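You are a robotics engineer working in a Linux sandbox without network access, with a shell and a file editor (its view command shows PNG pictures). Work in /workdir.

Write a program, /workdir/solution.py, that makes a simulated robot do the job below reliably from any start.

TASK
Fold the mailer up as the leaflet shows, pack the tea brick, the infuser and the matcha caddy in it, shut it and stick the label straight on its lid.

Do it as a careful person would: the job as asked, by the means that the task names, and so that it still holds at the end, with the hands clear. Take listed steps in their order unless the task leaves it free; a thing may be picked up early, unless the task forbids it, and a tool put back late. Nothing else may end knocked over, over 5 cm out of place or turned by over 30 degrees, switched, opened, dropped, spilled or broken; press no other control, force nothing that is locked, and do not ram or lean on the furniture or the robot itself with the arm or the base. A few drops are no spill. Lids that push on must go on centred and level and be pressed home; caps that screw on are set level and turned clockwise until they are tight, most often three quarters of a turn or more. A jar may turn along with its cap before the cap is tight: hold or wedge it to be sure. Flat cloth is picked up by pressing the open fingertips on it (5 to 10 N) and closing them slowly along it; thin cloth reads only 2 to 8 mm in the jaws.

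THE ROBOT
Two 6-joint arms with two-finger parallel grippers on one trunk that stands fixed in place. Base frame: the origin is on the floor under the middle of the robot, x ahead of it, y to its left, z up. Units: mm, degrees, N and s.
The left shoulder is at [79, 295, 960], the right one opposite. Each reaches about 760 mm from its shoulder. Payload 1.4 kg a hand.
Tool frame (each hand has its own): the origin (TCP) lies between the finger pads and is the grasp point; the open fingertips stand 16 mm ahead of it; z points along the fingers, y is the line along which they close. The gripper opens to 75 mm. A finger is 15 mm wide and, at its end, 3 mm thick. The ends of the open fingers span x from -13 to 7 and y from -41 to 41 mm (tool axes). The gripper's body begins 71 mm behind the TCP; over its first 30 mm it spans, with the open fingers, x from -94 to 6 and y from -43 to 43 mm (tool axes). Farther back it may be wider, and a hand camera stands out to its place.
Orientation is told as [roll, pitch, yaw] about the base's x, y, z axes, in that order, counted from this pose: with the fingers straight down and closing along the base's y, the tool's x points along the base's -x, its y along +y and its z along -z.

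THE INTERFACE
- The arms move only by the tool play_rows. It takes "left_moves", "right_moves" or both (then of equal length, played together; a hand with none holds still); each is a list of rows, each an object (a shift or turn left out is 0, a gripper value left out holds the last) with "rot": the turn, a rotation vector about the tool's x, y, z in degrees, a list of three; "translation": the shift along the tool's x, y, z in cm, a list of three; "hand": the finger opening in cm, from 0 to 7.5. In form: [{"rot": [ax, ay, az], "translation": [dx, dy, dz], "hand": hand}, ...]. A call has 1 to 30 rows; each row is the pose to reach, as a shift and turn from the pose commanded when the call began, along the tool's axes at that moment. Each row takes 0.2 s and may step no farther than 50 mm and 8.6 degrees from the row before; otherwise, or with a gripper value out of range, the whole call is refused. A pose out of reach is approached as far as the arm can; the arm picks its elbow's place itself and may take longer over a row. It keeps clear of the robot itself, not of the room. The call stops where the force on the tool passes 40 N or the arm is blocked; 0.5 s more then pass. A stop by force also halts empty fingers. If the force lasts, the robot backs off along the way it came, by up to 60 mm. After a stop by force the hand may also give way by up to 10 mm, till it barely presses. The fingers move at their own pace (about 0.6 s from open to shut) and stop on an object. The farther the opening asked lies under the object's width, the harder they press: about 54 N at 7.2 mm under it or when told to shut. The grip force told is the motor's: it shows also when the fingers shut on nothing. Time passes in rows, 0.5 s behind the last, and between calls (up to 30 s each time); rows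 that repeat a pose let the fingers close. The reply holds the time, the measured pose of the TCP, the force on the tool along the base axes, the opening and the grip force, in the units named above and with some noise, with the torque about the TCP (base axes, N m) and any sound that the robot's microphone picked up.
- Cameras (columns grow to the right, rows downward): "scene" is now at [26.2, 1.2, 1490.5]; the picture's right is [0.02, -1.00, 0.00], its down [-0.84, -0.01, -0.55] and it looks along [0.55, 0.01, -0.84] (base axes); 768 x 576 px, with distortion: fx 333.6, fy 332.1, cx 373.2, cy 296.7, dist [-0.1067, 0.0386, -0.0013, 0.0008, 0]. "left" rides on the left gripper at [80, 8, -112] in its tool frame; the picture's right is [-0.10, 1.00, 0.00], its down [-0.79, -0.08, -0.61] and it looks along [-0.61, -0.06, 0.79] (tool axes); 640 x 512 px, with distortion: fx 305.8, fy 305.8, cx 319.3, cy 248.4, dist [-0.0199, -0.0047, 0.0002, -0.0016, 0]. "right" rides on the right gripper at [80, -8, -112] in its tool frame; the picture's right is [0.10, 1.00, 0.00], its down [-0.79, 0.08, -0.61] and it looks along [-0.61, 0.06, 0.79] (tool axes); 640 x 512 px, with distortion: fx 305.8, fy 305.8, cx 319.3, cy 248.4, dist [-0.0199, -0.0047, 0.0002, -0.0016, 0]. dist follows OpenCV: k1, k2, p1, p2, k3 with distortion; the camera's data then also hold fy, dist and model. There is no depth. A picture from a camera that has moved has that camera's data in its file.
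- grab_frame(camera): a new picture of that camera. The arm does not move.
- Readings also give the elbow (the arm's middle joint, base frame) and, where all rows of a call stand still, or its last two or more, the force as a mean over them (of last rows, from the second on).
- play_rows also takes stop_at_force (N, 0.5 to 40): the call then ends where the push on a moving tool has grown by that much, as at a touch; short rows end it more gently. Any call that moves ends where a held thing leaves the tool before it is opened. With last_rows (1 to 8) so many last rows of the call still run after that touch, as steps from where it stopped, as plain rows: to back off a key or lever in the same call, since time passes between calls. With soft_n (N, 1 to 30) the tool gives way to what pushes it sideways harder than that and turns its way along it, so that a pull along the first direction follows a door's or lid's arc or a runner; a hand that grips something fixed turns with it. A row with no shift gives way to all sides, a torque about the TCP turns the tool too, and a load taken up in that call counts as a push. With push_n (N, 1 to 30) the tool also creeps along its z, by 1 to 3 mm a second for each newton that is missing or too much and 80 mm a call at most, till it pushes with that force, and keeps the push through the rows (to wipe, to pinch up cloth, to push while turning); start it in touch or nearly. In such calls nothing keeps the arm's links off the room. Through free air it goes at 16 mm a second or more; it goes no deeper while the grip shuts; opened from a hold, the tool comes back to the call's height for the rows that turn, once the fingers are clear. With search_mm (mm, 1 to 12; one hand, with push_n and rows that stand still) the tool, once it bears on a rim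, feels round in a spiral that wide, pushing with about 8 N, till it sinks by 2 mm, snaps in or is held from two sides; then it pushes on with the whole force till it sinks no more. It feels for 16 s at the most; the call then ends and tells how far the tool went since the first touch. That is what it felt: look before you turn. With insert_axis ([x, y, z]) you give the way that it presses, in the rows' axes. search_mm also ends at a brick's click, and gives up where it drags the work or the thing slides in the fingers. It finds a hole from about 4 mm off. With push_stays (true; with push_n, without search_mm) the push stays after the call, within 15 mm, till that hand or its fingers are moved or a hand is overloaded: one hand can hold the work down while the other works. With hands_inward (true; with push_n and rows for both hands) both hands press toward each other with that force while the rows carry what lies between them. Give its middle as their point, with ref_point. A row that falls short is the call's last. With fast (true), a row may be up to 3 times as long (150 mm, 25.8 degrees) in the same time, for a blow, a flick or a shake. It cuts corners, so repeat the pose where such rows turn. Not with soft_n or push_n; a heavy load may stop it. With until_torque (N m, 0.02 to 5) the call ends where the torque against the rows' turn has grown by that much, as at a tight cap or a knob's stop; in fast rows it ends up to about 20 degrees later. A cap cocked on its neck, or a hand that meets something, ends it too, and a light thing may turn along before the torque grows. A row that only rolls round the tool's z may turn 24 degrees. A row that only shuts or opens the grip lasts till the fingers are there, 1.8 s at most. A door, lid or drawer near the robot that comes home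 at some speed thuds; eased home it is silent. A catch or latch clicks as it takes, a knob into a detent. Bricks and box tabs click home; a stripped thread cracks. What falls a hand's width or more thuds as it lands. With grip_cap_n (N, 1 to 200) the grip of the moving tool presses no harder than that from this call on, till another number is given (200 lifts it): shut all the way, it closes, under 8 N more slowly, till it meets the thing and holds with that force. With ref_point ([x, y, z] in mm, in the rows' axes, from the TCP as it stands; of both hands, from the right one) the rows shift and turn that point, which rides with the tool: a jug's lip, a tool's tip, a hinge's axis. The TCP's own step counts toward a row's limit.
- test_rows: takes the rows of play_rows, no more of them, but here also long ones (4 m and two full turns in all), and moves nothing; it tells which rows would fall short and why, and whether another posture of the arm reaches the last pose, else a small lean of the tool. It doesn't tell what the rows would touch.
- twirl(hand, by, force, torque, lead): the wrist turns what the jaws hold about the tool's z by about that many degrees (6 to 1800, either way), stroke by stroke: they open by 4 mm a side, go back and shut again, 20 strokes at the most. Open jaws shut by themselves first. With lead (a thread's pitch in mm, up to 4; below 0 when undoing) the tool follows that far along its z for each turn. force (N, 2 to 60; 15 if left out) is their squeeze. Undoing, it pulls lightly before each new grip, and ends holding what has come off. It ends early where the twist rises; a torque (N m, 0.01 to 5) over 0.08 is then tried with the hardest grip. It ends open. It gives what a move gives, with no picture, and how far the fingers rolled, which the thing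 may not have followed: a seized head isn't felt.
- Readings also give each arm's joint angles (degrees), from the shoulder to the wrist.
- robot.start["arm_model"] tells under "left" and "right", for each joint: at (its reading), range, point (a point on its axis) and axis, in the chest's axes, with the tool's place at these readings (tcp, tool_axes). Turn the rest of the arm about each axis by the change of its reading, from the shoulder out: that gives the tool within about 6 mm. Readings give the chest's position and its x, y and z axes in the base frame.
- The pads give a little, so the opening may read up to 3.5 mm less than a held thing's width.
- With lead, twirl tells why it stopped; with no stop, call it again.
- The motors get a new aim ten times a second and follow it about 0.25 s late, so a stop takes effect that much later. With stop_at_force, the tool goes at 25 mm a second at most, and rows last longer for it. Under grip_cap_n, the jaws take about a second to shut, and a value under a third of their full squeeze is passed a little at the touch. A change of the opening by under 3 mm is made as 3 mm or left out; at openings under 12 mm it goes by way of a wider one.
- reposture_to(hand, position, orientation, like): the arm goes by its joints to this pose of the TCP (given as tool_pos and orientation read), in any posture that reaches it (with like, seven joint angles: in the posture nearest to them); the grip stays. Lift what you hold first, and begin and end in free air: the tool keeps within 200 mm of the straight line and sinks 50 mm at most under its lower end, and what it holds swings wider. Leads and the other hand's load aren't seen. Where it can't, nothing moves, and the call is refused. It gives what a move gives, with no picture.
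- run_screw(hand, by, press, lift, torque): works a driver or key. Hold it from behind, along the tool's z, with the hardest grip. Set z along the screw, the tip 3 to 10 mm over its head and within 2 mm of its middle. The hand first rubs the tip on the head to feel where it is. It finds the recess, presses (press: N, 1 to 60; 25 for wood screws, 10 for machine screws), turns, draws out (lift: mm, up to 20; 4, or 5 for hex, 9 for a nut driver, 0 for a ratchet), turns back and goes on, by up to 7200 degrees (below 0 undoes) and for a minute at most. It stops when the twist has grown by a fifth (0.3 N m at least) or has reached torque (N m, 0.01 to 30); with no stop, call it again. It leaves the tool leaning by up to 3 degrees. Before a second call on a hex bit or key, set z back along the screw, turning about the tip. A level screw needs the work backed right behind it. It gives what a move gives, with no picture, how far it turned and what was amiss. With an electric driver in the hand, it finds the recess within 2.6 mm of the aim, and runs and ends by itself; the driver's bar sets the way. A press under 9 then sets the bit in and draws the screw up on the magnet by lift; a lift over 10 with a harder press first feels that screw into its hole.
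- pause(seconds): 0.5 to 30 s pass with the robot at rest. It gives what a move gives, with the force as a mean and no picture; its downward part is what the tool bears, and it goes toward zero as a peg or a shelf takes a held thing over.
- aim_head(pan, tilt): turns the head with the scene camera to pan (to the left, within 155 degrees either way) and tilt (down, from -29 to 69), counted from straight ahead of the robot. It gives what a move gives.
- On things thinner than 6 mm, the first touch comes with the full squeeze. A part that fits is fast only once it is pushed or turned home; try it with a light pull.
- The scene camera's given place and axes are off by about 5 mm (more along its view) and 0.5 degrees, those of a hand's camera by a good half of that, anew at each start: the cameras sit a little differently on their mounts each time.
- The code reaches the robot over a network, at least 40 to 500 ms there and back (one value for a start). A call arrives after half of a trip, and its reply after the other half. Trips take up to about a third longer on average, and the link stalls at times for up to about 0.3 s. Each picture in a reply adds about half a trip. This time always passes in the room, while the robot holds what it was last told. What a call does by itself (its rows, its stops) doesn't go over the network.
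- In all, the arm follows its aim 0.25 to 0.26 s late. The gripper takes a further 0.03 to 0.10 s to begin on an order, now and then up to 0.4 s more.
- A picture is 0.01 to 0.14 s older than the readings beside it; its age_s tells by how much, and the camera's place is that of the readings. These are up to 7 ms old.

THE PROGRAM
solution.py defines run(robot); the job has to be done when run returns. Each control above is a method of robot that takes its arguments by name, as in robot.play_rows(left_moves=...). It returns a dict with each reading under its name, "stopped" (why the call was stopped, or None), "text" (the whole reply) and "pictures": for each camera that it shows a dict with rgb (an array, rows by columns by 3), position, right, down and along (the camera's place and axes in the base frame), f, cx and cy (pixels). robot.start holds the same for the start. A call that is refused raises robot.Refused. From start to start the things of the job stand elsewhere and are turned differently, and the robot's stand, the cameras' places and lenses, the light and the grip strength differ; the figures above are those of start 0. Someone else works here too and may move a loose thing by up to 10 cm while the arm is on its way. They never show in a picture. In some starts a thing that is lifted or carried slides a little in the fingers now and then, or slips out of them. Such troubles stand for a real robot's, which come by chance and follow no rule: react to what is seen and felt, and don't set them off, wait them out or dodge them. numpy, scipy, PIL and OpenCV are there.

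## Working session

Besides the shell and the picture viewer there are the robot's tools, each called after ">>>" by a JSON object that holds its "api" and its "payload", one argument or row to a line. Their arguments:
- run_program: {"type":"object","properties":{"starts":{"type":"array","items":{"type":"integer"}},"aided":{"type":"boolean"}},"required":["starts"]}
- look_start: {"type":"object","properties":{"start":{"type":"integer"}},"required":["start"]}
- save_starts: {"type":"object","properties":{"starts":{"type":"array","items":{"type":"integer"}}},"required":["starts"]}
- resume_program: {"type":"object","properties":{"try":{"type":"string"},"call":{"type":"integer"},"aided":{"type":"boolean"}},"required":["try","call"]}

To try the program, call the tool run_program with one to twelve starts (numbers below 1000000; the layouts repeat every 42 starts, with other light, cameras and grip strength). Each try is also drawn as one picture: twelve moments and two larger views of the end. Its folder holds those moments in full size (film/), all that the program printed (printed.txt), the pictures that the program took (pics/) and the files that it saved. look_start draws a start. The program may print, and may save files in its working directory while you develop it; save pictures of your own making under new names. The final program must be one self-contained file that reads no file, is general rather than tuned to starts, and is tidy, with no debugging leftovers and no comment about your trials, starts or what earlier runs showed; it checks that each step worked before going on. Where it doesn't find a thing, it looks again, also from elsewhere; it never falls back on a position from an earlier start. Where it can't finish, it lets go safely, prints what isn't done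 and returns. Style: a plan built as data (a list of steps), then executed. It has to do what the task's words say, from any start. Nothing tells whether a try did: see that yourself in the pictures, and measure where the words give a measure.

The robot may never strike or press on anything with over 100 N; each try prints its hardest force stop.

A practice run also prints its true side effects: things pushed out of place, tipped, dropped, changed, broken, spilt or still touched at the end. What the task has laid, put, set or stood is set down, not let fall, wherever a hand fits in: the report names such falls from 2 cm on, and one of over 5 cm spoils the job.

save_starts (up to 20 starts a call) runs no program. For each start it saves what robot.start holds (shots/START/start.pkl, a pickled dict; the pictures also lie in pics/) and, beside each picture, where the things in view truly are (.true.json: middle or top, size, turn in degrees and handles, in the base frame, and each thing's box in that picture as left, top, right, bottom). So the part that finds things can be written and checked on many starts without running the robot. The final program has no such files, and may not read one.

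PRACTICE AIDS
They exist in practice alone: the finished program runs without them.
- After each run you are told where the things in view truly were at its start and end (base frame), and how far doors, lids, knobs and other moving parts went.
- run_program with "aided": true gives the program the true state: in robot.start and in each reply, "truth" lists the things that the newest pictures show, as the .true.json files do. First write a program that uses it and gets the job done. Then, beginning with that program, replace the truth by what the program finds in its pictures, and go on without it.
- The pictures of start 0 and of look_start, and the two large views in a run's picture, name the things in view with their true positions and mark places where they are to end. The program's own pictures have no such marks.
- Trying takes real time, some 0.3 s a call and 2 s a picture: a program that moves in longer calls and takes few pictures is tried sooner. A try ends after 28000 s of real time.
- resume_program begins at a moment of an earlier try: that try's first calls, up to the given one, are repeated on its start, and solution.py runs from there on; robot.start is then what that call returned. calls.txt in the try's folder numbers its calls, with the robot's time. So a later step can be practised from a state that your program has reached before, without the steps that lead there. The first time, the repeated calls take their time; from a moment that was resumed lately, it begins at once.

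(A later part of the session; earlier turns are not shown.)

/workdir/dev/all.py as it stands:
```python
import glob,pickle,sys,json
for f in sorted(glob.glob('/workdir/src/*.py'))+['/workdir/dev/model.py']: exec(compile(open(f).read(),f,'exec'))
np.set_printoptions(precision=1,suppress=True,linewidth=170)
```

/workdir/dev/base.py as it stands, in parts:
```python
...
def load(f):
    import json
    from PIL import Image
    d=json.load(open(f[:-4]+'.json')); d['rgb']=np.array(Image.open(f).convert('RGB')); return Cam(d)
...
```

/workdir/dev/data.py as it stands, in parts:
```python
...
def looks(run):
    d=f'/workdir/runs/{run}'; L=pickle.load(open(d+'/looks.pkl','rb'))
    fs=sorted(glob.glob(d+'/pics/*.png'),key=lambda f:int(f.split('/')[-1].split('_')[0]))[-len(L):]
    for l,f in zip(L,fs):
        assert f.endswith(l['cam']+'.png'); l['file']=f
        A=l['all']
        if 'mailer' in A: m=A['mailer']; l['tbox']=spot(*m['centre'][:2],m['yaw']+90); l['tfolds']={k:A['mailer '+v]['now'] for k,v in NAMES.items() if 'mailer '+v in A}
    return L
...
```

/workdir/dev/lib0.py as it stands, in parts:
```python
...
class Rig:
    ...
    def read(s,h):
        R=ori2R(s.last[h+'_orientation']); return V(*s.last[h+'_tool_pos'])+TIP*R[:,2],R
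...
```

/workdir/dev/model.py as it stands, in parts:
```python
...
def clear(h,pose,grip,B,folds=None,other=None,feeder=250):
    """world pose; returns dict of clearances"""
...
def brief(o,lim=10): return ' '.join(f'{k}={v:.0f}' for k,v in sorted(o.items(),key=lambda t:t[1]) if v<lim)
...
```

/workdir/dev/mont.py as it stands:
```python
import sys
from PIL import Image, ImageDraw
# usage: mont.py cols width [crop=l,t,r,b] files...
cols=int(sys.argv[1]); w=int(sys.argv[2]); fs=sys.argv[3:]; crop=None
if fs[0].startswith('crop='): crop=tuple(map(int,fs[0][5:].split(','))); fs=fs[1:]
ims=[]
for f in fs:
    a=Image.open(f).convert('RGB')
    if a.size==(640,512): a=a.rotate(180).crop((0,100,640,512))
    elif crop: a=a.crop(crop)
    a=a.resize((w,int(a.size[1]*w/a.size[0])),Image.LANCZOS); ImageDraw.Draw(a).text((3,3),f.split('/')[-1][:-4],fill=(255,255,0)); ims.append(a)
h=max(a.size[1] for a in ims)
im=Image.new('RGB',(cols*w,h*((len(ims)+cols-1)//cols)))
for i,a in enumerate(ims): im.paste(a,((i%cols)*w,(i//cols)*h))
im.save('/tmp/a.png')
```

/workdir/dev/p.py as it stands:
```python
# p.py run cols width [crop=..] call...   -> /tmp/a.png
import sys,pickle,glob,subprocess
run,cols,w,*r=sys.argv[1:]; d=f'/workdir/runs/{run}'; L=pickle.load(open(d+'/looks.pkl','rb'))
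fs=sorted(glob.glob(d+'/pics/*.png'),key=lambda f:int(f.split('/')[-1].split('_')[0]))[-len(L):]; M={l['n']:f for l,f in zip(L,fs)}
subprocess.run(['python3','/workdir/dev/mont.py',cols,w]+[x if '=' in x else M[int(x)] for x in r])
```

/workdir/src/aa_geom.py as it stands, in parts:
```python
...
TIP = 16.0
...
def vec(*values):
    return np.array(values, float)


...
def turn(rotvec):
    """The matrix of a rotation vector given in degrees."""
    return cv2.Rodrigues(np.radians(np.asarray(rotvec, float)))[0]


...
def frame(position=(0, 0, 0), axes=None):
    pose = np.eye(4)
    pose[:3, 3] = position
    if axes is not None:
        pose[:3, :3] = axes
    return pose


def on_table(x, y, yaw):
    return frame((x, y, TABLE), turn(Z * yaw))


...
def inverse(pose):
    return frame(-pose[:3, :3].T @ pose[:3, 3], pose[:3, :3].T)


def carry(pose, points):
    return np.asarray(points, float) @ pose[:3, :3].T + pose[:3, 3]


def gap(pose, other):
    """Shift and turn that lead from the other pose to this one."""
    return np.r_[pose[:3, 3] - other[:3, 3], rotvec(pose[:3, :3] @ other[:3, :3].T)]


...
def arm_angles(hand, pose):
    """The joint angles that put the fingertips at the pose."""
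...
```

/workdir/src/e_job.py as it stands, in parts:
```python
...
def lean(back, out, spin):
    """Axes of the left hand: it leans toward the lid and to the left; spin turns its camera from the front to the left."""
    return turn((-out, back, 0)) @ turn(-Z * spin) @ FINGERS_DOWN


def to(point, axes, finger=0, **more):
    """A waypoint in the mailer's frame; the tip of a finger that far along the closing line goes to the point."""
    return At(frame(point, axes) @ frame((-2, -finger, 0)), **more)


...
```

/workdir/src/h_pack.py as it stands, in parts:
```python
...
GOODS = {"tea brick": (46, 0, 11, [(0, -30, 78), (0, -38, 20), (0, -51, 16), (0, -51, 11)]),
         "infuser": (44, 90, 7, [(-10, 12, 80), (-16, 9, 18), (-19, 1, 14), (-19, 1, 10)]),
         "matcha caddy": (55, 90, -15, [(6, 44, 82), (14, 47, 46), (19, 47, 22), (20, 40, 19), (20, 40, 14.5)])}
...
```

View /tmp/a.png

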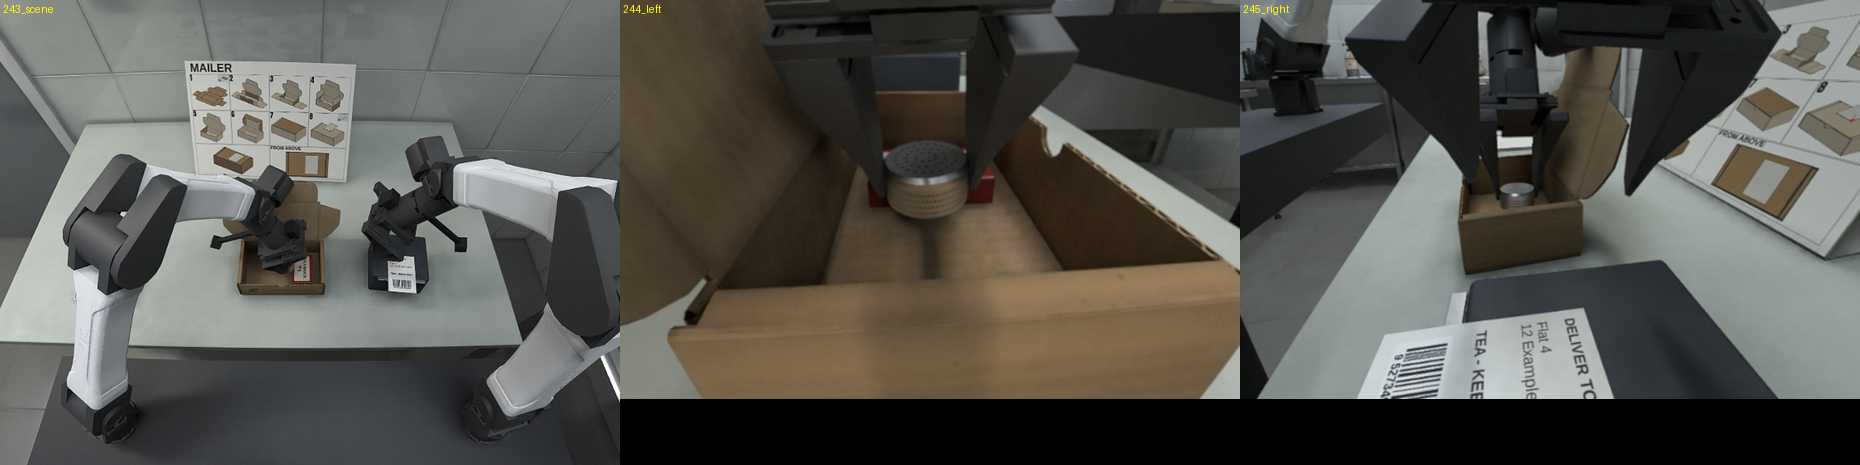

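```bash
cd /workdir && cat > dev/t34.py <<'E'
exec(open('/workdir/dev/data.py').read())
L=looks('099_start6'); F=[l for l in L if l['n']==215][0]['folds']
def test(width,spin,roll,way,lid,back=-25):
    axes = turn(-Z * spin) @ turn(-X * roll) @ lean(back, 0, 0); o={}
    for y in (-60,25,105):
        B=on_table(400,y,0)
        for a,b in zip(way,way[1:]):
            for t in np.linspace(0,1,6):
                for k,v in clear('left',B@to(vec(*a)*(1-t)+vec(*b)*t,axes).pose,width+(6 if b==way[-1] else -1),B,{**F,'lid':lid}).items(): o[k]=min(o.get(k,99),v)
    print(width,spin,roll,way[-1],lid,back,brief(o,22))
for lid in (-13,-18):
    for g in GOODS.values(): test(*g,lid)
    for roll,u in ((3,-16),(0,-14),(-3,-12)):
        test(44,90,roll,[(u+6,12,80),(u+3,9,18),(u,1,14),(u,1,10)],lid)
    for spin in (70,110): test(44,spin,3,[(-10,12,80),(-13,9,18),(-16,1,14),(-16,1,10)],lid)
E
python3 dev/t34.py; grep -h "seek \(tea\|inf\|mat\)" runs/099_start*/log.txt | grep -v ",[2-5][0-9][0-9]," | awk '{print $3,$(NF-2),$(NF-1),$NF}' | sort | column -c 200
```

```text
46 0 11 (0, -51, 11) -13 -25 base/fa=2 right top/fb=2 right inner/fb=2 right front ear/fb=6 right outer/fb=9 right back ear/fb=9 lid/slide=12 right wing/slide=15 tuck/fb=21 tuck/fa=21
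44 90 7 (-19, 1, 10) -13 -25 front/fb=1 tuck/wrist=3 base/fa=3 lid/wrist=12 lid/fa=18 back/slide=21
55 90 -15 (20, 40, 14.5) -13 -25 lid/fa=2 back/fa=2 base/fb=2 front/slide=9 left wing/slide=10 left top/slide=11 left inner/slide=11 left top/body=13 left inner/body=13 left top/fb=15 left inner/fb=15 left front ear/slide=15 left outer/slide=17 left front ear/body=18 left outer/body=18
44 90 3 (-16, 1, 10) -13 -25 front/fb=0 base/fa=4 tuck/wrist=14 lid/fa=21 back/slide=22 lid/slide=22
44 90 0 (-14, 1, 10) -13 -25 front/fb=-0 base/fa=5 back/slide=22
44 90 -3 (-12, 1, 10) -13 -25 front/fb=-2 base/fb=4
44 70 3 (-16, 1, 10) -13 -25 front/fb=-2 base/fa=3 lid/slide=13 tuck/fa=19 tuck/slide=22
44 110 3 (-16, 1, 10) -13 -25 tuck/wrist=0 left wing/cam=1 front/fb=2 base/fa=4 lid/wrist=8 lid/slide=12 back/slide=12 lid/fa=15 tuck/body=22
46 0 11 (0, -51, 11) -18 -25 base/fa=2 right top/fb=2 right inner/fb=2 right front ear/fb=6 right outer/fb=9 right back ear/fb=9 lid/slide=14 right wing/slide=19
44 90 7 (-19, 1, 10) -18 -25 front/fb=1 base/fa=3 tuck/wrist=15 lid/fa=20 back/slide=21
55 90 -15 (20, 40, 14.5) -18 -25 lid/fa=2 back/fa=2 base/fb=2 front/slide=9 left top/slide=11 left inner/slide=11 left wing/slide=11 left top/body=13 left inner/body=13 left top/fb=15 left inner/fb=15 left front ear/slide=15 left outer/slide=17 left front ear/body=18 left outer/body=18
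44 90 3 (-16, 1, 10) -18 -25 front/fb=0 base/fa=4 lid/slide=22 back/slide=22
44 90 0 (-14, 1, 10) -18 -25 front/fb=-0 base/fa=5 back/slide=22
44 90 -3 (-12, 1, 10) -18 -25 front/fb=-2 base/fb=4
44 70 3 (-16, 1, 10) -18 -25 front/fb=-2 base/fa=3 lid/slide=16
44 110 3 (-16, 1, 10) -18 -25 front/fb=2 base/fa=4 left wing/cam=5 lid/slide=12 back/slide=12 tuck/wrist=12bash: column: command not found
```

```bash
cd /workdir && cat > dev/t35.py <<'E'
exec(open('/workdir/dev/data.py').read())
for d in sorted(glob.glob(f'runs/{sys.argv[1]}_*')):
    L=looks(d[5:]); L=[l for l in L if 'is_packed' in l['by']]
    if L:
        l=L[-1]; I=inverse(l['tbox']); print(d[5:],*[(k[:3],carry(I,l['all'][k]['centre']).round().tolist(),round(l['all'][k].get('tilt',0))) for k in GOODS],round((l['all']['tea brick']['yaw']-l['all']['mailer']['yaw']+45)%90-45))
E
python3 dev/t35.py 099; sed -n '/\] t=.* prise/,$p' runs/099_start7/log.txt | grep -v "steer" | cut -c1-190 | head -70
```

```text
099_start1 ('tea', [2.0, -46.0, 12.0], 0) ('inf', [-20.0, 2.0, 14.0], 0) ('mat', [21.0, 46.0, 14.0], 0) -1
099_start11 ('tea', [0.0, -46.0, 12.0], 0) ('inf', [-20.0, 3.0, 14.0], 0) ('mat', [17.0, 42.0, 14.0], 0) 0
099_start12 ('tea', [1.0, -47.0, 12.0], 0) ('inf', [-19.0, 4.0, 14.0], 0) ('mat', [19.0, 44.0, 14.0], 0) 1
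099_start13 ('tea', [-1.0, -44.0, 12.0], 0) ('inf', [-19.0, 2.0, 14.0], 0) ('mat', [18.0, 46.0, 14.0], 0) 0
099_start15 ('tea', [-1.0, -44.0, 12.0], 0) ('inf', [-18.0, 2.0, 14.0], 0) ('mat', [19.0, 43.0, 14.0], 0) 0
099_start2 ('tea', [0.0, -45.0, 12.0], 0) ('inf', [-20.0, 0.0, 14.0], 0) ('mat', [20.0, 48.0, 14.0], 0) 0
099_start4 ('tea', [-4.0, -45.0, 12.0], 0) ('inf', [-19.0, 0.0, 14.0], 0) ('mat', [19.0, 49.0, 14.0], 0) 1
099_start6 ('tea', [1.0, -46.0, 12.0], 0) ('inf', [121.0, 402.0, 17.0], 0) ('mat', [-39.0, 416.0, 17.0], 0) 0
[51] t=88 prise_front
   NOTE 54 ['stopped in row 4 (left hand): the force on the tool passed its limit at 40 N (the readings are from after the stop); the commanded pose is now the mea']
TROUBLE 56 [('prise_front', 'job.move("left", [rolled(0, 69, grip=52, rows=6)], grip_cap_')]
     59 after l(-76,30,3)d(0,-1,0)F(0,-2,1)g68.3 r(-316,-456,197)d(0,0,0)F(-1,1,-1)g74.6  box(0,-5,0)
Trouble trying to prise the front wall off the table: stopped in row 4 (left hand): the force on the tool passed its limit at 40 N (the readings are from after the stop); the commanded pose 
  69 sight (84,84,82) (446,66,18) d(-1,4,1) f=1 
[69] t=117 prise_front
  74 sight (90) (429,64,19) d(-2,5,0) f=-0 
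   NOTE 77 ['stopped in row 2 (left hand): the force on the tool passed its limit at 40 N (the readings are from after the stop); the commanded pose is now the mea']
TROUBLE 79 [('prise_front', 'job.move("left", [rolled(0, 69, grip=52, rows=6)], grip_cap_')]
     82 after l(-74,30,2)d(0,0,1)F(0,1,1)g72.1 r(-330,-460,202)d(0,0,0)F(-1,0,-1)g75.0  box(1,-5,0)
Trouble trying to prise the front wall off the table: stopped in row 2 (left hand): the force on the tool passed its limit at 40 N (the readings are from after the stop); the commanded pose 
  92 sight (85,84,82) (437,64,19) d(-1,4,0) f=1 
[92] t=158 prise_front
  103 sight (85,88,79) (442,66,19) d(-1,4,1) f=18 
[103] t=183 lift_lid
  106 sight (68,66) (443,67,19) d(-1,3,0) tilt=12? f=11 !b=12
  115 sight (72,79,87) (444,68,19) d(-1,4,0) b=43 l=1 lw=10 f=13 
[115] t=218 crease_front
     119 braced l(-71,33,43)d(3,-2,3)F(-5,-2,-5)g35.4 r(23,-33,-4)d(-9,-3,-8)F(-1,-1,22)g0.0 f=47 b=43 box(1,-4,0)
     121 braced l(-61,34,50)d(-2,-2,-1)F(-3,-5,-6)g35.5 r(23,-32,-4)d(-9,-2,-7)F(7,1,22)g0.0 f=59 b=43 box(1,-4,-1)
     123 braced l(-48,35,52)d(-3,0,-3)F(-6,0,-2)g35.4 r(23,-32,-4)d(-8,-2,-8)F(8,2,22)g0.0 f=77 b=43 box(2,-3,-1)
     125 braced l(-31,36,52)d(0,0,-2)F(-6,3,4)g35.4 r(24,-33,-4)d(-8,-3,-8)F(5,1,22)g0.0 f=104 b=43 box(2,-3,-1)
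     127 braced l(-17,36,45)d(0,0,-2)F(-6,2,6)g35.0 r(24,-33,-4)d(-8,-2,-8)F(3,0,21)g0.0 f=127 b=43 box(2,-3,-1)
     129 braced l(-11,36,39)d(-3,0,0)F(-6,3,9)g35.0 r(24,-33,-4)d(-8,-3,-8)F(2,1,22)g0.0 f=139 b=43 lfe=-8 rfe=-8 box(2,-3,-1)
  135 sight (70,78,77) (445,68,18) d(-1,4,0) f=80 b=44 l=-0 lw=9 
[135] t=251 crease_back
  152 sight (90,94,87) (444,69,18) d(-1,5,0) b=95 f=68 lbe=-34 rbe=-32? l=-0 lw=8/6 
[152] t=289 fold_side left
  157 sight (91,95) (406,42,2) d(0,3,0) b=93 f=88 lbe=-34? rbe=-33 l=-1 lw=6 
  166 sight (83,93) (407,43,2) d(0,4,0) lbe=92? lfe=88 b=86/85 f=88 rbe=-33 l=-2 lw=6 
   NOTE 172 ['heard: click, click']
  180 sight (98,99,92) (402,41,2) d(-2,5,1) rbe=-27 l=-1 lw=6 lo=90 
[180] t=363 fold_side right
  185 sight (98,93) (397,179,-2) d(-1,7,0) rbe=-28? l=-0 lw=6 lo=88 
  194 sight (98,95) (397,178,-2) d(-2,5,0) rbe=86? rfe=87/89 l=0 lw=7? lo=89 
  210 sight (99,98,96) (396,178,-2) d(-4,4,0) ro=51 rt=48/50 ri=47/44 rbe=87/89 rfe=87? l=-0 lw=7 lo=91/90 
[210] t=440 fold_side right
  215 sight (100,93) (397,180,-3) d(-1,7,-1) ro=50? rt=52/50 ri=51/43 rbe=87? rfe=87/89 l=1 lw=8? lo=91 
  218 sight (98,96) (397,179,-3) d(-1,6,-1) rbe=88? rfe=89 ro=50? rt=52/50 ri=50/43 l=1 lw=8? lo=91 
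   NOTE 221 ['stopped in row 6 (right hand): the force on the tool passed its limit at 40 N (the readings are from after the stop); the commanded pose is now the me']
TROUBLE 223 [('fold_side', 'roll_side(job, hand)'), ('roll_side', 'job.move(hand, [to((-3, 89, z), tilted(0), push=-(squeeze + ')]
     226 after l(-56,32,20)d(0,0,0)F(-1,0,0)g2.2 r(-11,-114,7)d(0,0,0)F(2,1,-1)g41.1 rfe=87 rbe=86 ro=51 rt=46 ri=49 box(1,-6,1)
Trouble trying to roll the right wall over its ears: stopped in row 6 (right hand): the force on the tool passed its limit at 40 N (the readings are from after the stop); the commanded pose 
  236 sight (98,96,99) (394,171,-1) d(-3,5,0) ro=43 rt=41 ri=41 rbe=89/86 rfe=89/86 l=1 lw=8 lo=92/90 
[236] t=484 fold_side right
  241 sight (97,98) (396,178,-2) d(-1,7,0) ro=42? rt=43/40 ri=42 rbe=89? rfe=89/86 l=1 lw=8? lo=91/90 
  244 sight (96,96) (396,178,-2) d(-1,7,0) rbe=88? rfe=88/86 ro=42? rt=47/40 ri=42 l=1 lw=8? lo=92/90 
   NOTE 252 ['stopped in row 3 (right hand): the held thing left the tool; the commanded pose is now the measured one']
TROUBLE 254 [('fold_side', 'roll_side(job, hand)'), ('roll_side', 'job.move(hand, [to((-15, 89, 72), tilted(0))])')]
     257 after l(-56,32,19)d(0,0,0)F(-1,0,0)g2.2 r(-14,-99,66)d(0,0,0)F(1,-1,1)g30.1 rfe=89 rbe=88 ro=64 rt=33 ri=33 box(0,-7,0)
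Trouble trying to roll the right wall over its ears: stopped in row 3 (right hand): the held thing left the tool; the commanded pose is now the measured one
  267 sight (99,94,98) (393,177,-2) d(-4,5,0) ro=51 rt=42/39 ri=38/40 rbe=88 rfe=88 l=1/-1 lw=8 lo=92/90 
STOP 267 given up
```

```bash
cd /workdir && cat src/f_fold.py src/g_sides.py
```

```text
# ---------------------------------------------------------------- getting ready

VIEWS = [((-20, 290, 150), (-25, 10, 20)), ((-10, 60, 110), (0, 10, 45)), ((-10, 0, 60), (-25, -10, 30)),
         ((20, 90, 55), (-48, 24, -12)), ((60, 100, 110), (0, 55, 0)), ((-80, 34, 55), (-35, 35, 90)),
         ((-10, 65, 88), (0, 50, 90)), ((0, 200, 130), (-5, 30, 90))]


def survey(job):
    """Finds the flat blank and the things around it with the head's camera."""
    job.stand_back()
    job.rig.take(job.rig.robot.aim_head(pan=0, tilt=58))
    for hand in HANDS:
        job.rig.look(hand)
    scene = job.rig.look("scene")
    job.box, score = seek_mailer(scene, on_table(400, 0, 0), {})
    require(score > 0.7, "no flat mailer is in sight")
    found, _, _ = fit_mailer([scene], job.box, {}, {"box": (10, 10, 3), scene: (5, 5, 8, 0.5, 0.5, 0.5)})
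    job.rig.head_error = job.rig.head_error @ inverse(scene.pose) @ found[scene]
    job.box, scene.pose = found["box"], found[scene]
    for name in THINGS:
        job.places[name], score = seek_thing(scene, name, frame(HAUNTS[name]), 230)
        require(score > 0.3, f"the {name} is not in sight")
    job.room = dict(zip(("front", "rear"), table_depth(scene)), left=min(job.places[name][1, 3] for name in GOODS),
                    right=carry(job.places["label"], FEEDER)[:, 1].max())


def is_surveyed(job):
    return bool(job.room)


def work_place(job):
    x = np.clip(job.room["front"] + 122, 422, 436)
    if job.folds.get("back", 0) < 25:
        x = min(x, job.room["rear"] - 275)
    return on_table(x, job.between_things(-25, 290, 240), 20)


def is_in_reach(job):
    return (np.abs(gap(job.box, work_place(job))) < (9, 16, 1, 1, 1, 4.5)).all()


def slide_blank(job, target):
    """Both hands press on the card and slide it."""
    spot = vec(82, 104, CARD) if job.box[0, 3] < 365 and job.folds.get("back", 0) < 8 else vec(0, 104, CARD)
    paths = {}
    for hand, s in SIDE.items():
        points = [carry(between(job.box, target, share), spot * (1, s, 1)) for share in (0, 0.5, 1)]
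        start, *stops = (frame(point, lean(min((420 - point[0]) / 5, 0), s * 33, 0)) for point in points)
        push = 3 * unit(points[2] - points[0] + 1e-6) - 5 * Z
        paths[hand] = [At(frame(100 * Z) @ start, 0, speed=220), At(frame(15 * Z) @ start, speed=120), At(start, speed=30),
                       At(push=-5 * Z), *(At(stop, push=push, rows=4) for stop in stops), At(rows=2), At(push=0, rows=6),
                       At(frame(100 * Z) @ stops[1], speed=150)]
    job.rig.move(paths, speed=60)
    job.stand_back()
    job.box, _ = seek_mailer(job.rig.look("scene"), target, job.folds)
    job.sight(())


def bring_in_reach(job):
    for _ in range(3):
        if not is_in_reach(job):
            slide_blank(job, work_place(job))


def calibrate(job, hand):
    """Looks at the blank from several postures to learn where the fingertips truly are."""
    arm, views, sightings = job.hands[hand], [], []
    for point, axes in VIEWS:
        job.move(hand, [to(point, lean(*axes), grip=75), At()], base=on_table(415, np.clip(job.box[1, 3], -60, 70), 0), speed=220)
        views.append((arm.settled, job.rig.look(hand)))
    before = job.box
    job.stand_back()
    job.sight(())
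    require(np.linalg.norm(gap(job.box, before)) < 2, "the blank has moved meanwhile")
    tips = fingertip_pixels([picture for _, picture in views])
    for angles, picture in views:
        picture.pose = arm.camera_at(angles)
        found, unsure, shares = fit_mailer([picture], job.box, {}, {picture: (20, 20, 20, 6, 6, 6)})
        if shares[0] > 0.55:
            sightings.append((angles, found[picture], unsure[picture]))
            arm.calibrate(sightings, picture, tips)


def is_calibrated(job, hand):
    misfits = job.hands[hand].misfits
    return len(misfits) > 5 and np.median(misfits) < 5


# ---------------------------------------------------------------- folding up the front and back walls


def prise_front(job):
    """One finger presses on the base while the other, squeezing against the front wall's edge, is rolled upward."""
    def rolled(angle, opening, **more):
        return to((-38, 30, CARD), turn(Y * (angle - 1.5)) @ lean(0, 15, 90), opening / 2, **more)

    bring_in_reach(job)
    arm, start, job.expected = job.hands["left"], rolled(0, 75, speed=20), {"front": 24}
    job.move("left", [At(frame(60 * Z) @ start.pose, 75, speed=220), At(frame(10 * Z) @ start.pose), start, At(push=-16 * Z)])
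    job.move("left", [At(push=-Z * np.clip(41 - np.linalg.norm(arm.force), 14, 24), rows=2)])
    job.move("left", [rolled(0, 69, grip=52, rows=6)], grip_cap_n=14)
    job.move("left", [rolled(12, 67, rows=3), At(rows=5), rolled(24, 65, rows=3), At(rows=8), rolled(38, 60, rows=4), At(rows=15),
                      rolled(18, 62, push=-8 * Z)])
    job.move("left", [At(grip=75, push=0, rows=3)], grip_cap_n=200)
    job.let_go("left")


def lift_lid(job):
    """Pressing the bent front wall flat rocks the lid's end off the table, so that a wing can be taken."""
    def wing(back, bend, out=0, tilt=0, **more):
        return by_edge(panel_pose("left wing", {"base": tilt, "back": back, "left wing": bend}), (172, 100), slant, out, **more)

    bring_in_reach(job)
    axes, front, slant = lean(-18, 15, 90), job.folds["front"], np.interp(job.box[1, 3], (0, 100), (10, 4))
    job.hold("right", (-88, 50), axes, 10)
    job.expected = {"base": front - 6, "front": front - 6}
    job.sight(["left"])
    at = wing(0, 25, tilt=max(job.folds.pop("base"), 8)).pose
    job.expected = {"back": 42, "lid": 0, "left wing": 8}
    job.move("left", [At(frame((-10, 50, 30)) @ at, 50, speed=220), At(frame((-5, 45, 3)) @ at), At(at, speed=60), At(grip=0, rows=6)])
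    require(job.hands["left"].opening > 0.5, "the lid's wing is not in the fingers")
    job.move("right", [At(push=0, rows=3), to((-88, 50, 35), axes), to((-35, 55, 35), axes),
                       to((-35, 55, CARD), axes, speed=40), At(push=-16 * Z)])
    job.move("left", [wing(25, 22), wing(50, 14), wing(75, 6), wing(100, 0), At(rows=10)], speed=80)
    job.move("left", [wing(75, 6), wing(55, 12), At(grip=50, rows=3), wing(55, 12, out=60)], speed=100)
    job.let_go("right")


def by_edge(panel, point, slant, out=0, **more):
    """A waypoint with a finger on each face of a panel, reaching in from its left edge."""
    along = -vec(sin(slant), cos(slant), 0)
    return At(panel @ frame(vec(*point, CARD / 2) - out * along, np.column_stack([np.cross(-Z, along), -Z, along])), **more)


def crease_front(job):
    def arc(angle, radius, back, force, **more):
        return to((-55.5 - radius * cos(angle), 34, 1.4 + radius * sin(angle)), lean(back, 30 + angle / 14, 90), -17.5,
                  push=force * vec(sin(angle + 10), 0, cos(angle + 10)), **more)

    bring_in_reach(job)
    low, job.expected = job.folds["front"] / 2 - 1, {"front": 78}
    job.hold("right", (32, 32), lean(-3, 30, 90), 21)
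    job.move("left", [arc(40, 90, -30, 0, grip=35, speed=220), arc(10, 68, -35, 0),
                      arc(low, 56, -35, 0, speed=30), arc(low + 6, 42, -35, 1, speed=40)])
    job.steer("left", [arc(angle, 43, -35, 5) for angle in (40, 65, 85, 105, 125, 140)])
    job.braced("left", [At(rows=20), arc(130, 44, -35, 1), arc(100, 44, -33, 0), arc(70, 50, -30, 0), arc(80, 110, -25, 0)], speed=100)
    job.let_go("right")


def crease_back(job):
    def arc(angle, out, force, v=55, radius=125, **more):
        return to((55.5 + radius * cos(angle), v, radius * sin(angle)), lean(np.clip((75 - v) / 3, -12, 0), out, 0),
                  push=force * vec(-sin(angle), 0, cos(angle)), **more)

    bring_in_reach(job)
    job.expected = {"back": 95, "front": 66, "left back ear": -30, "right back ear": -30}
    job.hold("right", (-14, 135), lean(-8, 28, -5), 18)
    job.move("left", [arc(25, 55, 0, v=170, grip=0), arc(25, 55, 0, v=100)])
    job.move("left", [arc(55, 57, 1, 75), arc(88, 55, 1), arc(112, 50, 1, radius=110), arc(130, 42, 2, radius=60),
                      arc(140, 35, 4, radius=38), At(rows=2)], speed=100)
    job.bear("left", vec(-0.45, 0, -0.9), 17)
    job.move("left", [arc(160, 35, 3, radius=45), arc(120, 50, 0, radius=70), arc(70, 55, 0, 75, 90), arc(65, 50, 0, v=170)])
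    job.let_go("right")


# ---------------------------------------------------------------- rolling the side walls


def clamp(job, hand, z=22):
    """Pinches the front wall, sets it upright and presses it on the table."""
    def wall(angle, v, z, spin=90, **more):
        return At(panel_pose("front", {"front": angle - 90}) @ to((-55.5, v, z), lean(0, 30, spin)).pose, **more)

    angle = np.clip(job.folds["front"], 68, 86)
    job.move(hand, [wall(angle - 8, 120, 110, 75, grip=45, speed=220), wall(angle, 55, 75), wall(angle, 35, z, speed=80),
                    At(grip=0, rows=5)])
    require(job.hands[hand].opening > 0.5, "the front wall is not in the fingers")
    job.move(hand, [wall(89, 35, z, push=-12 * Z, rows=5)])
    job.folds["front"] = 89


def unclamp(job, hand):
    job.move(hand, [At(push=0, rows=4), At(grip=40, rows=3), job.shifted(hand, (0, 25, 60)), job.shifted(hand, (-20, 70, 100))])


def carry_to(job, hand, y, yaw):
    """Slides the mailer by its clamped front wall."""
    target, here = on_table(max(402, job.room["front"] + 70), y, yaw), job.hands[hand].goal
    there = target @ inverse(job.box) @ here
    watch = job.placed(OTHER[hand], WATCH, target)
    job.rig.move({hand: [At(push=0), At(frame(9 * Z) @ here), At(frame(9 * Z) @ there), At(there, rows=2), At(push=-12 * Z)],
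                  OTHER[hand]: [At(), At(), watch]}, speed=80)
    job.box = target
    job.sight([OTHER[hand]])


def crease_back_ear(job, hand):
    def arc(angle, radius, z, axes, force=1.3, **more):
        return to((55.5 - radius * sin(angle), 90 + radius * cos(angle), z), lean(*axes),
                  push=force * vec(-cos(angle), -sin(angle), 0), **more)

    job.move(hand, [arc(-10, 110, 80, (-5, 48, 0), 0, grip=0, speed=220), arc(-37, 75, 30, (-5, 48, 0), 0, speed=150),
                    arc(-58, 51, 18, (-5, 48, 0), 0), arc(-30, 38, 18, (-8, 50, 0)), arc(0, 37, 18, (-22, 54, -2)),
                    arc(30, 38, 17, (-36, 48, -12)), arc(60, 39, 16, (-43, 42, -16)), arc(90, 40, 14, (-48, 24, -12)),
                    arc(120, 40, 12, (-49, 11, -5)), arc(143, 39, 10, (-52, 5, -6)), At(rows=20)], speed=60)
    job.move(hand, [arc(110, 42, 14, (-49, 12, -5), 0), arc(95, 62, 30, (-46, 20, -5), 0), arc(85, 75, 80, (-38, 25, 10), 0)], speed=80)


def crease_front_ear(job, hand):
    def arc(angle, radius, z, back, opening, force=1.3, **more):
        return to((radius * sin(angle) - 55.5, 90 + radius * cos(angle), z), lean(back, 40, 90), opening / 2, grip=opening,
                  push=force * vec(cos(angle), -sin(angle), 0), **more)

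    job.move(hand, [arc(-45, 55, 80, -12, 20, 0, speed=150), arc(-55, 46, 20, -12, 20, 0, speed=150), arc(0, 38, 20, -12, 30),
                    arc(45, 38, 20, -10, 55), arc(85, 38, 20, -6, 55), arc(120, 38, 22, -3, 48), arc(135, 38, 22, 0, 36)], speed=60)
    job.move(hand, [to((-46.5, 57, 22), lean(0, 40, 90), grip=21, push=0, rows=3), At(rows=20)])
    job.move(hand, [to((-40, 57, 24), lean(0, 40, 90), grip=45), to((-45, 70, 80), lean(-10, 35, 90))], speed=80)


def roll_side(job, hand):
    """Gets a finger under the side flap, rolls it over the ears and squeezes it till its tabs click into their slots."""
    def tilted(out):
        return lean(0, out, 0) @ turn(Y * -28)

    def arc(outer, inner, out, opening, force, u=-10):
        pose = panel_pose("left inner", {"left outer": outer, "left top": min(90, 0.8 * inner), "left inner": max(inner - 90, 0.2 * inner)})
        return to(carry(pose, (u, 195, 0)), tilted(out), -opening / 2, grip=opening, push=force * pose[:3, 2])

    job.expected, job.rig.heard = {f"{hand} outer": 52, f"{hand} top": 50, f"{hand} inner": 65}, ""
    if job.folds.get(f"{hand} top", 0) + job.folds.get(f"{hand} inner", 0) > 70:
        path = [to((-12, v, z), tilted(5), grip=75, speed=120) for v, z in ((108, 100), (104, 30), (62, 30))]
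    else:
        down, up = (job.shifted(OTHER[hand], (0, 0, z), speed=100) for z in (0, 42))
        job.move(hand, [to((-20, 200, 90), tilted(48), grip=0, speed=220), to((-20, 232, 45), tilted(48))])
        job.move(hand, [At(), to((-20, 226, 20), tilted(48))], [At(push=0), up])
        job.move(hand, [to((-20, 199, 16), tilted(48)), arc(8, 8, 48, 0, 0.5, -20), At()], [At(), down, At(push=-12 * Z)], speed=60)
        path = [arc(25, 15, 48, 0, 1, -17), arc(50, 18, 48, 0, 1, -13), arc(85, 20, 35, 40, 1.5), arc(90, 40, 20, 70, 2.5),
                arc(90, 70, 15, 70, 2.5), arc(90, 95, 10, 60, 2.5)]
    job.move(hand, path + [arc(90, 120, 5, 52, 2.5), arc(90, 145, 3, 38, 2), arc(90, 157, 0, 31, 1.5)], speed=60)
    job.move(hand, [to((-6, 87, 21), tilted(0), grip=0, push=0, rows=9)])
    for squeeze, z in ((8, 16), (12, 11), (16, 7)):
        if "click" not in job.rig.heard:
            job.move(hand, [to((-3, 89, z), tilted(0), push=-(squeeze + 3) * Z, rows=5), At(rows=2)], grip_cap_n=squeeze)
    if "click" in job.rig.heard:
        wall = {f"{hand} {name}": 90 for name in ("back ear", "front ear", "top", "inner")}
        job.locked |= {*wall, "front", "back"}
        job.folds, job.expected = {**job.folds, **wall, f"{hand} outer": 90, "front": 89, "back": 89}, {}
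    job.move(hand, [At(push=0)])
    job.move(hand, [At(grip=30)], grip_cap_n=200)
    job.move(hand, [to((-15, 89, 72), tilted(0))])


def fold_side(job, hand):
    holder, ears = OTHER[hand], {f"{hand} back ear": crease_back_ear, f"{hand} front ear": crease_front_ear}
    clamp(job, holder)
    carry_to(job, holder, job.between_things(-35, 310, 222) if hand == "left" else min(job.between_things(60, 175, 355), 225), 2 * SIDE[hand])
    job.expected = dict.fromkeys(ears, 88)
    for ear, crease in ears.items():
        if job.folds.get(ear, 0) < 75:
            crease(job, hand)
    job.move(hand, [WATCH, At()], speed=220)
    job.sight([hand])
    require(min(job.folds[ear] for ear in ears) > 70, f"the {hand} ears spring back")
    roll_side(job, hand)
    unclamp(job, holder)


def is_locked(job, hand):
    job.inspect()
    return f"{hand} inner" in job.locked and job.folds[f"{hand} outer"] > 82
```

```bash
cd /workdir && awk '($1>=52 && $1<=56)||($1>=75&&$1<=79)||($1>=93&&$1<=99)||($1>=167 && $1<=176)||($1>=195 && $1<=206)||($1>=219 && $1<=223)||($1>=245 && $1<=254)||/STOPPED/' runs/099_start7/trace.txt | cut -c1-190; for s in 1 4 8 11 12 13 15 2 6; do echo $s; grep -B3 -A1 "STOPPED" runs/099_start$s/trace.txt | cut -c1-170| head -16; done
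```

```text
52 prise_front l(-78,31,0)d(-3,3,-2)P(0,0,-16)e5F(1,-1,18)g75
53 prise_front l(-79,33,-1)d(-3,5,-4)P(0,0,-23)e6F(-2,1,25)g75
   STOPPED left (-46,43,-43,8,10,0) (1,7,2,4,0,0)
56 prise_front l(-76,30,3)d(0,-1,0)F(0,-2,1)g68
75 prise_front l(-75,32,-1)d(0,4,-3)P(0,0,-16)e5F(-3,1,18)g74
76 prise_front l(-77,35,-3)d(-2,7,-5)P(0,0,-23)e6F(-2,-1,23)g74
   STOPPED left (-50,42,-42,7,11,1) (1,6,2,4,-2,0)
79 prise_front l(-74,30,2)d(0,0,1)F(0,1,1)g72
93 prise_front l(-78,31,0)d(-2,3,-2)P(0,0,-16)e5F(2,-2,18)g75
94 prise_front l(-79,32,-1)d(-3,4,-4)P(0,0,-22)e6F(0,1,24)g75
95 prise_front l(-78,32,-1)d(-6,4,-3)P(0,0,-22)e6F(-4,0,22)g70
96 prise_front l(-68,31,16)d(-6,3,-5)P(0,0,-22)e11F(-5,1,23)g53
97 prise_front l(-72,31,11)d(-5,3,-1)P(0,0,-8)e3F(1,0,7)g50
98 prise_front l(-80,31,16)d(-12,3,4)F(-1,0,2)g75
99 prise_front>let_go l(-112,129,122)d(1,1,0)F(4,-3,1)g75
167 fold_side>roll_side l(-19,232,46)d(-1,-1,0)F(-3,-4,2)g0 r(-61,-35,20)d(-1,-3,-3)P(0,0,-12)e5F(1,0,15)g2
168 fold_side>roll_side l(-21,227,19)d(-2,0,-2)F(-1,1,1)g0 r(-61,-35,64)d(0,-4,-1)F(1,-1,-4)g2
169 fold_side>roll_side l(-17,198,20)d(2,4,-1)P(0,0,0)e1F(2,2,-2)g0 r(-64,-37,20)d(-3,-6,-3)P(0,0,-12)e4F(1,0,14)g2
170 fold_side>roll_side l(-5,83,24)d(3,-2,3)P(0,1,-1)e2F(-3,0,2)g32 r(-64,-37,20)d(-4,-6,-3)P(0,0,-12)e4F(1,1,15)g2
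171 fold_side>roll_side l(-5,87,24)d(-1,0,2)F(-5,2,3)g9 r(-64,-37,20)d(-3,-6,-3)P(0,0,-12)e4F(0,0,15)g2
172 fold_side>roll_side l(-6,87,21)d(-5,-2,4)P(0,0,-11)e4F(-4,2,17)g9 r(-63,-37,20)d(-3,-6,-3)P(0,0,-12)e4F(0,0,15)g2
173 fold_side>roll_side l(-5,87,23)d(-3,-2,6)F(-6,1,10)g9 r(-63,-37,20)d(-3,-5,-3)P(0,0,-12)e4F(0,-1,16)g2
174 fold_side>roll_side l(1,86,20)d(2,-3,3)F(0,-1,2)g30 r(-63,-37,20)d(-3,-6,-3)P(0,0,-12)e4F(0,0,15)g2
175 fold_side>roll_side l(-13,87,74)d(0,-2,1)F(0,1,-3)g30 r(-63,-37,20)d(-3,-5,-3)P(0,0,-12)e4F(0,-1,15)g2
176 fold_side>unclamp r(-81,-101,124)d(-1,1,1)F(3,2,0)g40
195 fold_side>roll_side l(-56,36,19)d(-5,4,-4)P(0,0,-12)e3F(1,0,14)g2 r(-19,-231,45)d(-1,1,-1)F(2,1,3)g0
196 fold_side>roll_side l(-52,33,65)d(-1,1,0)F(0,0,-3)g2 r(-17,-227,20)d(1,0,-1)F(-1,-2,4)g0
197 fold_side>roll_side l(-55,36,19)d(-4,3,-4)P(0,0,-12)e3F(2,-1,13)g2 r(-18,-195,19)d(0,-2,-2)P(0,0,0)e1F(-2,-3,-3)g0
198 fold_side>roll_side l(-55,36,19)d(-4,3,-4)P(0,0,-12)e3F(2,0,14)g2 r(-5,-83,28)d(3,2,7)P(0,-1,-1)e3F(-4,-8,5)g31
199 fold_side>roll_side l(-55,36,19)d(-4,3,-4)P(0,0,-12)e3F(2,0,14)g2 r(-5,-87,29)d(-1,0,7)F(-6,-8,5)g17
200 fold_side>roll_side l(-55,36,19)d(-3,3,-4)P(0,0,-12)e3F(2,0,13)g2 r(-7,-87,25)d(-6,2,8)P(0,0,-11)e6F(-1,2,17)g18
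201 fold_side>roll_side l(-55,36,19)d(-3,3,-4)P(0,0,-12)e3F(1,0,14)g2 r(-9,-87,23)d(-8,2,12)P(0,0,-15)e8F(-4,-2,21)g18
202 fold_side>roll_side l(-55,36,19)d(-3,3,-4)P(0,0,-12)e3F(1,0,14)g2 r(-11,-90,18)d(-10,-1,10)P(0,0,-19)e9F(-4,-4,26)g18
203 fold_side>roll_side l(-55,36,19)d(-3,3,-4)P(0,0,-12)e3F(2,0,14)g2 r(-5,-87,27)d(-4,2,20)F(-3,0,11)g18
204 fold_side>roll_side l(-55,36,19)d(-4,3,-4)P(0,0,-12)e3F(2,-1,13)g2 r(-3,-83,14)d(-1,6,6)F(-2,2,3)g30
205 fold_side>roll_side l(-55,36,19)d(-4,3,-4)P(0,0,-12)e3F(1,0,12)g2 r(-11,-90,74)d(2,-1,1)F(0,-2,-4)g30
206 fold_side>unclamp l(-72,102,122)d(-1,-1,-1)F(0,-1,-4)g40
219 fold_side>roll_side l(-57,33,18)d(-6,2,-5)P(0,0,-12)e3F(2,-1,11)g2 r(-9,-103,20)d(-1,-18,-1)P(0,-1,-1)e2F(-2,-7,3)g54
220 fold_side>roll_side l(-57,33,18)d(-6,2,-5)P(0,0,-12)e3F(2,-1,12)g2 r(-8,-103,21)d(-4,-16,-1)F(-3,-3,2)g54
   STOPPED right (-28,-26,-58,-4,8,1) (0,5,3,-1,4,-1)
223 fold_side>roll_side r(-11,-114,7)d(0,0,0)F(2,1,-1)g41
245 fold_side>roll_side l(-56,33,18)d(-6,1,-5)P(0,0,-12)e3F(2,-1,12)g2 r(-9,-109,26)d(-1,-23,4)P(0,-1,-1)e2F(-3,-8,5)g34
246 fold_side>roll_side l(-57,34,18)d(-6,1,-5)P(0,0,-12)e3F(2,-1,12)g2 r(-11,-106,28)d(-7,-19,6)F(-5,-10,6)g31
247 fold_side>roll_side l(-56,34,18)d(-6,1,-5)P(0,0,-12)e3F(2,-1,12)g2 r(-12,-107,24)d(-11,-18,7)P(0,0,-11)e6F(-1,-1,19)g31
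248 fold_side>roll_side l(-56,34,18)d(-6,1,-5)P(0,0,-12)e3F(1,-2,12)g2 r(-13,-107,22)d(-12,-18,10)P(0,0,-15)e8F(-2,-3,24)g32
249 fold_side>roll_side l(-56,34,17)d(-6,1,-6)P(0,0,-12)e3F(2,-1,12)g2 r(-16,-109,17)d(-15,-20,9)P(0,0,-19)e9F(-1,2,30)g32
250 fold_side>roll_side l(-56,34,17)d(-6,1,-6)P(0,0,-12)e3F(0,-2,12)g2 r(-10,-107,25)d(-8,-18,18)F(-4,-4,13)g32
251 fold_side>roll_side l(-56,34,17)d(-6,1,-6)P(0,0,-12)e3F(2,-1,12)g2 r(-10,-107,26)d(-8,-18,18)F(-5,-5,13)g32
   STOPPED right (-2,21,59,4,-3,0) (2,-6,-3,4,-1,2)
254 fold_side>roll_side r(-14,-99,66)d(0,0,0)F(1,-1,1)g30
1
4
8
78 crease_front>steer>braced l(-65,35,47)d(-5,-1,-4)P(3,0,0)e3F(-3,-3,-6)g35 r(24,-33,-4)d(-8,-3,-8)P(-2,0,-21)e9F(2,1,21)g0
80 crease_front>steer>braced l(-63,35,49)d(-3,0,-2)P(4,0,1)e4F(-2,-4,-4)g35 r(24,-33,-4)d(-8,-3,-7)P(-3,0,-21)e9F(5,1,22)g0
82 crease_front>steer>braced l(-51,36,51)d(-6,1,-3)P(4,0,-1)e3F(-7,3,2)g35 r(24,-33,-4)d(-8,-3,-8)P(-3,0,-21)e9F(5,1,22)g0
   STOPPED left (26,8,20,0,-6,3) (2,0,-1,-3,4,2)
   STOPPED right (-86,-84,-96,-19,16,-1) (0,9,5,10,-4,1)
86 crease_front>steer>braced l(-59,41,43)d(-3,1,-3)F(-1,0,0)g35 r(37,-29,6)d(3,0,1)F(0,0,1)g0
--
105 crease_front>hold r(31,-34,0)d(-1,-4,-4)P(0,0,-14)e6F(4,1,16)g0
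106 crease_front>hold r(29,-35,-2)d(-3,-4,-6)P(0,0,-21)e9F(-2,0,21)g0
107 crease_front l(-79,31,31)d(1,-4,3)P(1,0,1)e1F(-4,2,2)g35 r(28,-35,-3)d(-4,-5,-6)P(0,0,-21)e9F(-3,0,22)g0
   STOPPED left (28,3,36,-3,-6,2) (3,-5,0,-2,1,3)
   STOPPED right (-86,-81,-95,-18,16,-1) (1,9,5,10,-4,1)
110 crease_front>steer>braced l(-69,35,46)d(-2,0,-2)F(0,1,0)g35 r(36,-32,5)d(1,-1,1)F(-1,-1,2)g0
--
138 crease_front>steer>braced l(-64,34,50)d(-4,-2,-1)P(2,0,1)e2F(-5,0,-3)g35 r(25,-33,-4)d(-7,-3,-8)P(-1,0,-21)e8F(2,-1,21)g0
140 crease_front>steer>braced l(-53,33,52)d(-8,-2,-3)P(2,0,0)e3F(-9,3,4)g35 r(25,-33,-4)d(-7,-3,-8)P(-2,0,-21)e9F(-3,-1,21)g0
11
12
159 fold_side l(-56,35,21)d(-3,4,-2)P(0,0,-12)e3F(0,-1,16)g2 r(-11,-197,127)d(-1,1,0)F(0,1,-3)g75
162 fold_side>roll_side l(-57,36,21)d(-3,4,-2)P(0,0,-12)e3F(0,0,15)g2 r(-23,-233,43)d(-4,0,-2)F(-1,1,4)g0
163 fold_side>roll_side l(-55,34,65)d(-2,1,0)F(0,0,-3)g2 r(-18,-228,19)d(0,-1,-2)F(-2,-2,4)g0
   STOPPED right (8,39,12,1,-2,0) (7,0,-3,-2,-5,6)
   STOPPED left (-19,11,-61,3,3,0) (0,9,5,-10,2,0)
166 fold_side>roll_side l(-57,34,21)d(0,0,0)F(1,0,1)g2 r(-20,-196,19)d(0,0,0)F(0,-1,-1)g0
13
15
2
6
```

```bash
cd /workdir && cat > dev/t36.py <<'E'
exec(open('/workdir/dev/data.py').read())
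out=[]
for f in glob.glob('runs/09*/state_*.pkl'):
    S=pickle.load(open(f,'rb'))
    for h,H in S['hands'].items():
        g=np.linalg.norm(gap(H['command']@frame(-TIP*Z),H['reading']@frame(-TIP*Z)).reshape(2,3),axis=1); out.append((round(g[0]),round(g[1]),round(np.abs(arm_angles(h,H['command'])-H['angles']).max()),f[5:],h))
for k in range(3): print(sorted(out,key=lambda t:-t[k])[:12],'\n')
E
python3 dev/t36.py; grep -h "STOPPED right" runs/099_start8/trace.txt; grep -h "^Trouble" runs/099_start8/log.txt | cut -c1-330;  python3 dev/p.py 099_start7 3 620 193 194 207 208 209 
```

```text
[(149, 25, 10, '099_start6/state_93.pkl', 'right'), (147, 25, 9, '099_start6/state_91.pkl', 'right'), (147, 25, 10, '099_start7/state_125.pkl', 'right'), (147, 25, 10, '099_start7/state_123.pkl', 'right'), (146, 24, 9, '099_start6/state_95.pkl', 'right'), (145, 24, 9, '099_start8/state_83.pkl', 'right'), (145, 24, 9, '099_start7/state_121.pkl', 'right'), (144, 24, 9, '099_start6/state_89.pkl', 'right'), (143, 24, 9, '099_start8/state_81.pkl', 'right'), (143, 23, 9, '099_start8/state_73.pkl', 'right'), (143, 24, 9, '099_start8/state_133.pkl', 'right'), (143, 24, 9, '099_start7/state_127.pkl', 'right')] 

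[(149, 25, 10, '099_start6/state_93.pkl', 'right'), (147, 25, 9, '099_start6/state_91.pkl', 'right'), (147, 25, 10, '099_start7/state_125.pkl', 'right'), (147, 25, 10, '099_start7/state_123.pkl', 'right'), (146, 24, 9, '099_start6/state_95.pkl', 'right'), (144, 24, 9, '099_start6/state_89.pkl', 'right'), (143, 24, 9, '099_start8/state_81.pkl', 'right'), (145, 24, 9, '099_start8/state_83.pkl', 'right'), (143, 24, 9, '099_start8/state_133.pkl', 'right'), (140, 24, 9, '099_start15/state_89.pkl', 'right'), (140, 24, 9, '099_start15/state_91.pkl', 'right'), (145, 24, 9, '099_start7/state_121.pkl', 'right')] 

[(149, 25, 10, '099_start6/state_93.pkl', 'right'), (147, 25, 10, '099_start7/state_125.pkl', 'right'), (147, 25, 10, '099_start7/state_123.pkl', 'right'), (146, 24, 9, '099_start6/state_95.pkl', 'right'), (139, 23, 9, '099_start6/state_87.pkl', 'right'), (144, 24, 9, '099_start6/state_89.pkl', 'right'), (147, 25, 9, '099_start6/state_91.pkl', 'right'), (137, 22, 9, '099_start6/state_81.pkl', 'right'), (140, 23, 9, '099_start6/state_79.pkl', 'right'), (141, 23, 9, '099_start6/state_97.pkl', 'right'), (135, 22, 9, '099_start6/state_83.pkl', 'right'), (136, 22, 9, '099_start6/state_85.pkl', 'right')] 

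   STOPPED right (-86,-84,-96,-19,16,-1) (0,9,5,10,-4,1)
   STOPPED right (-86,-81,-95,-18,16,-1) (1,9,5,10,-4,1)
   STOPPED right (-80,-84,-95,-19,15,-1) (0,9,5,9,-4,1)
Trouble trying to fold the front wall up: stopped in row 1 (right hand): the arm was blocked (hand on something outside); the commanded pose is now the measured one
Trouble trying to fold the front wall up: stopped in row 2 (right hand): the arm was blocked (hand on something outside); the commanded pose is now the measured one
Trouble trying to fold the front wall up: stopped in row 1 (right hand): the arm was blocked (hand on something outside); the commanded pose is now the measured oneTraceback (most recent call last):
  File "/workdir/dev/p.py", line 5, in <module>
    subprocess.run(['python3','/workdir/dev/mont.py',cols,w]+[x if '=' in x else M[int(x)] for x in r])
                                                                                 ~^^^^^^^^
KeyError: 207
```

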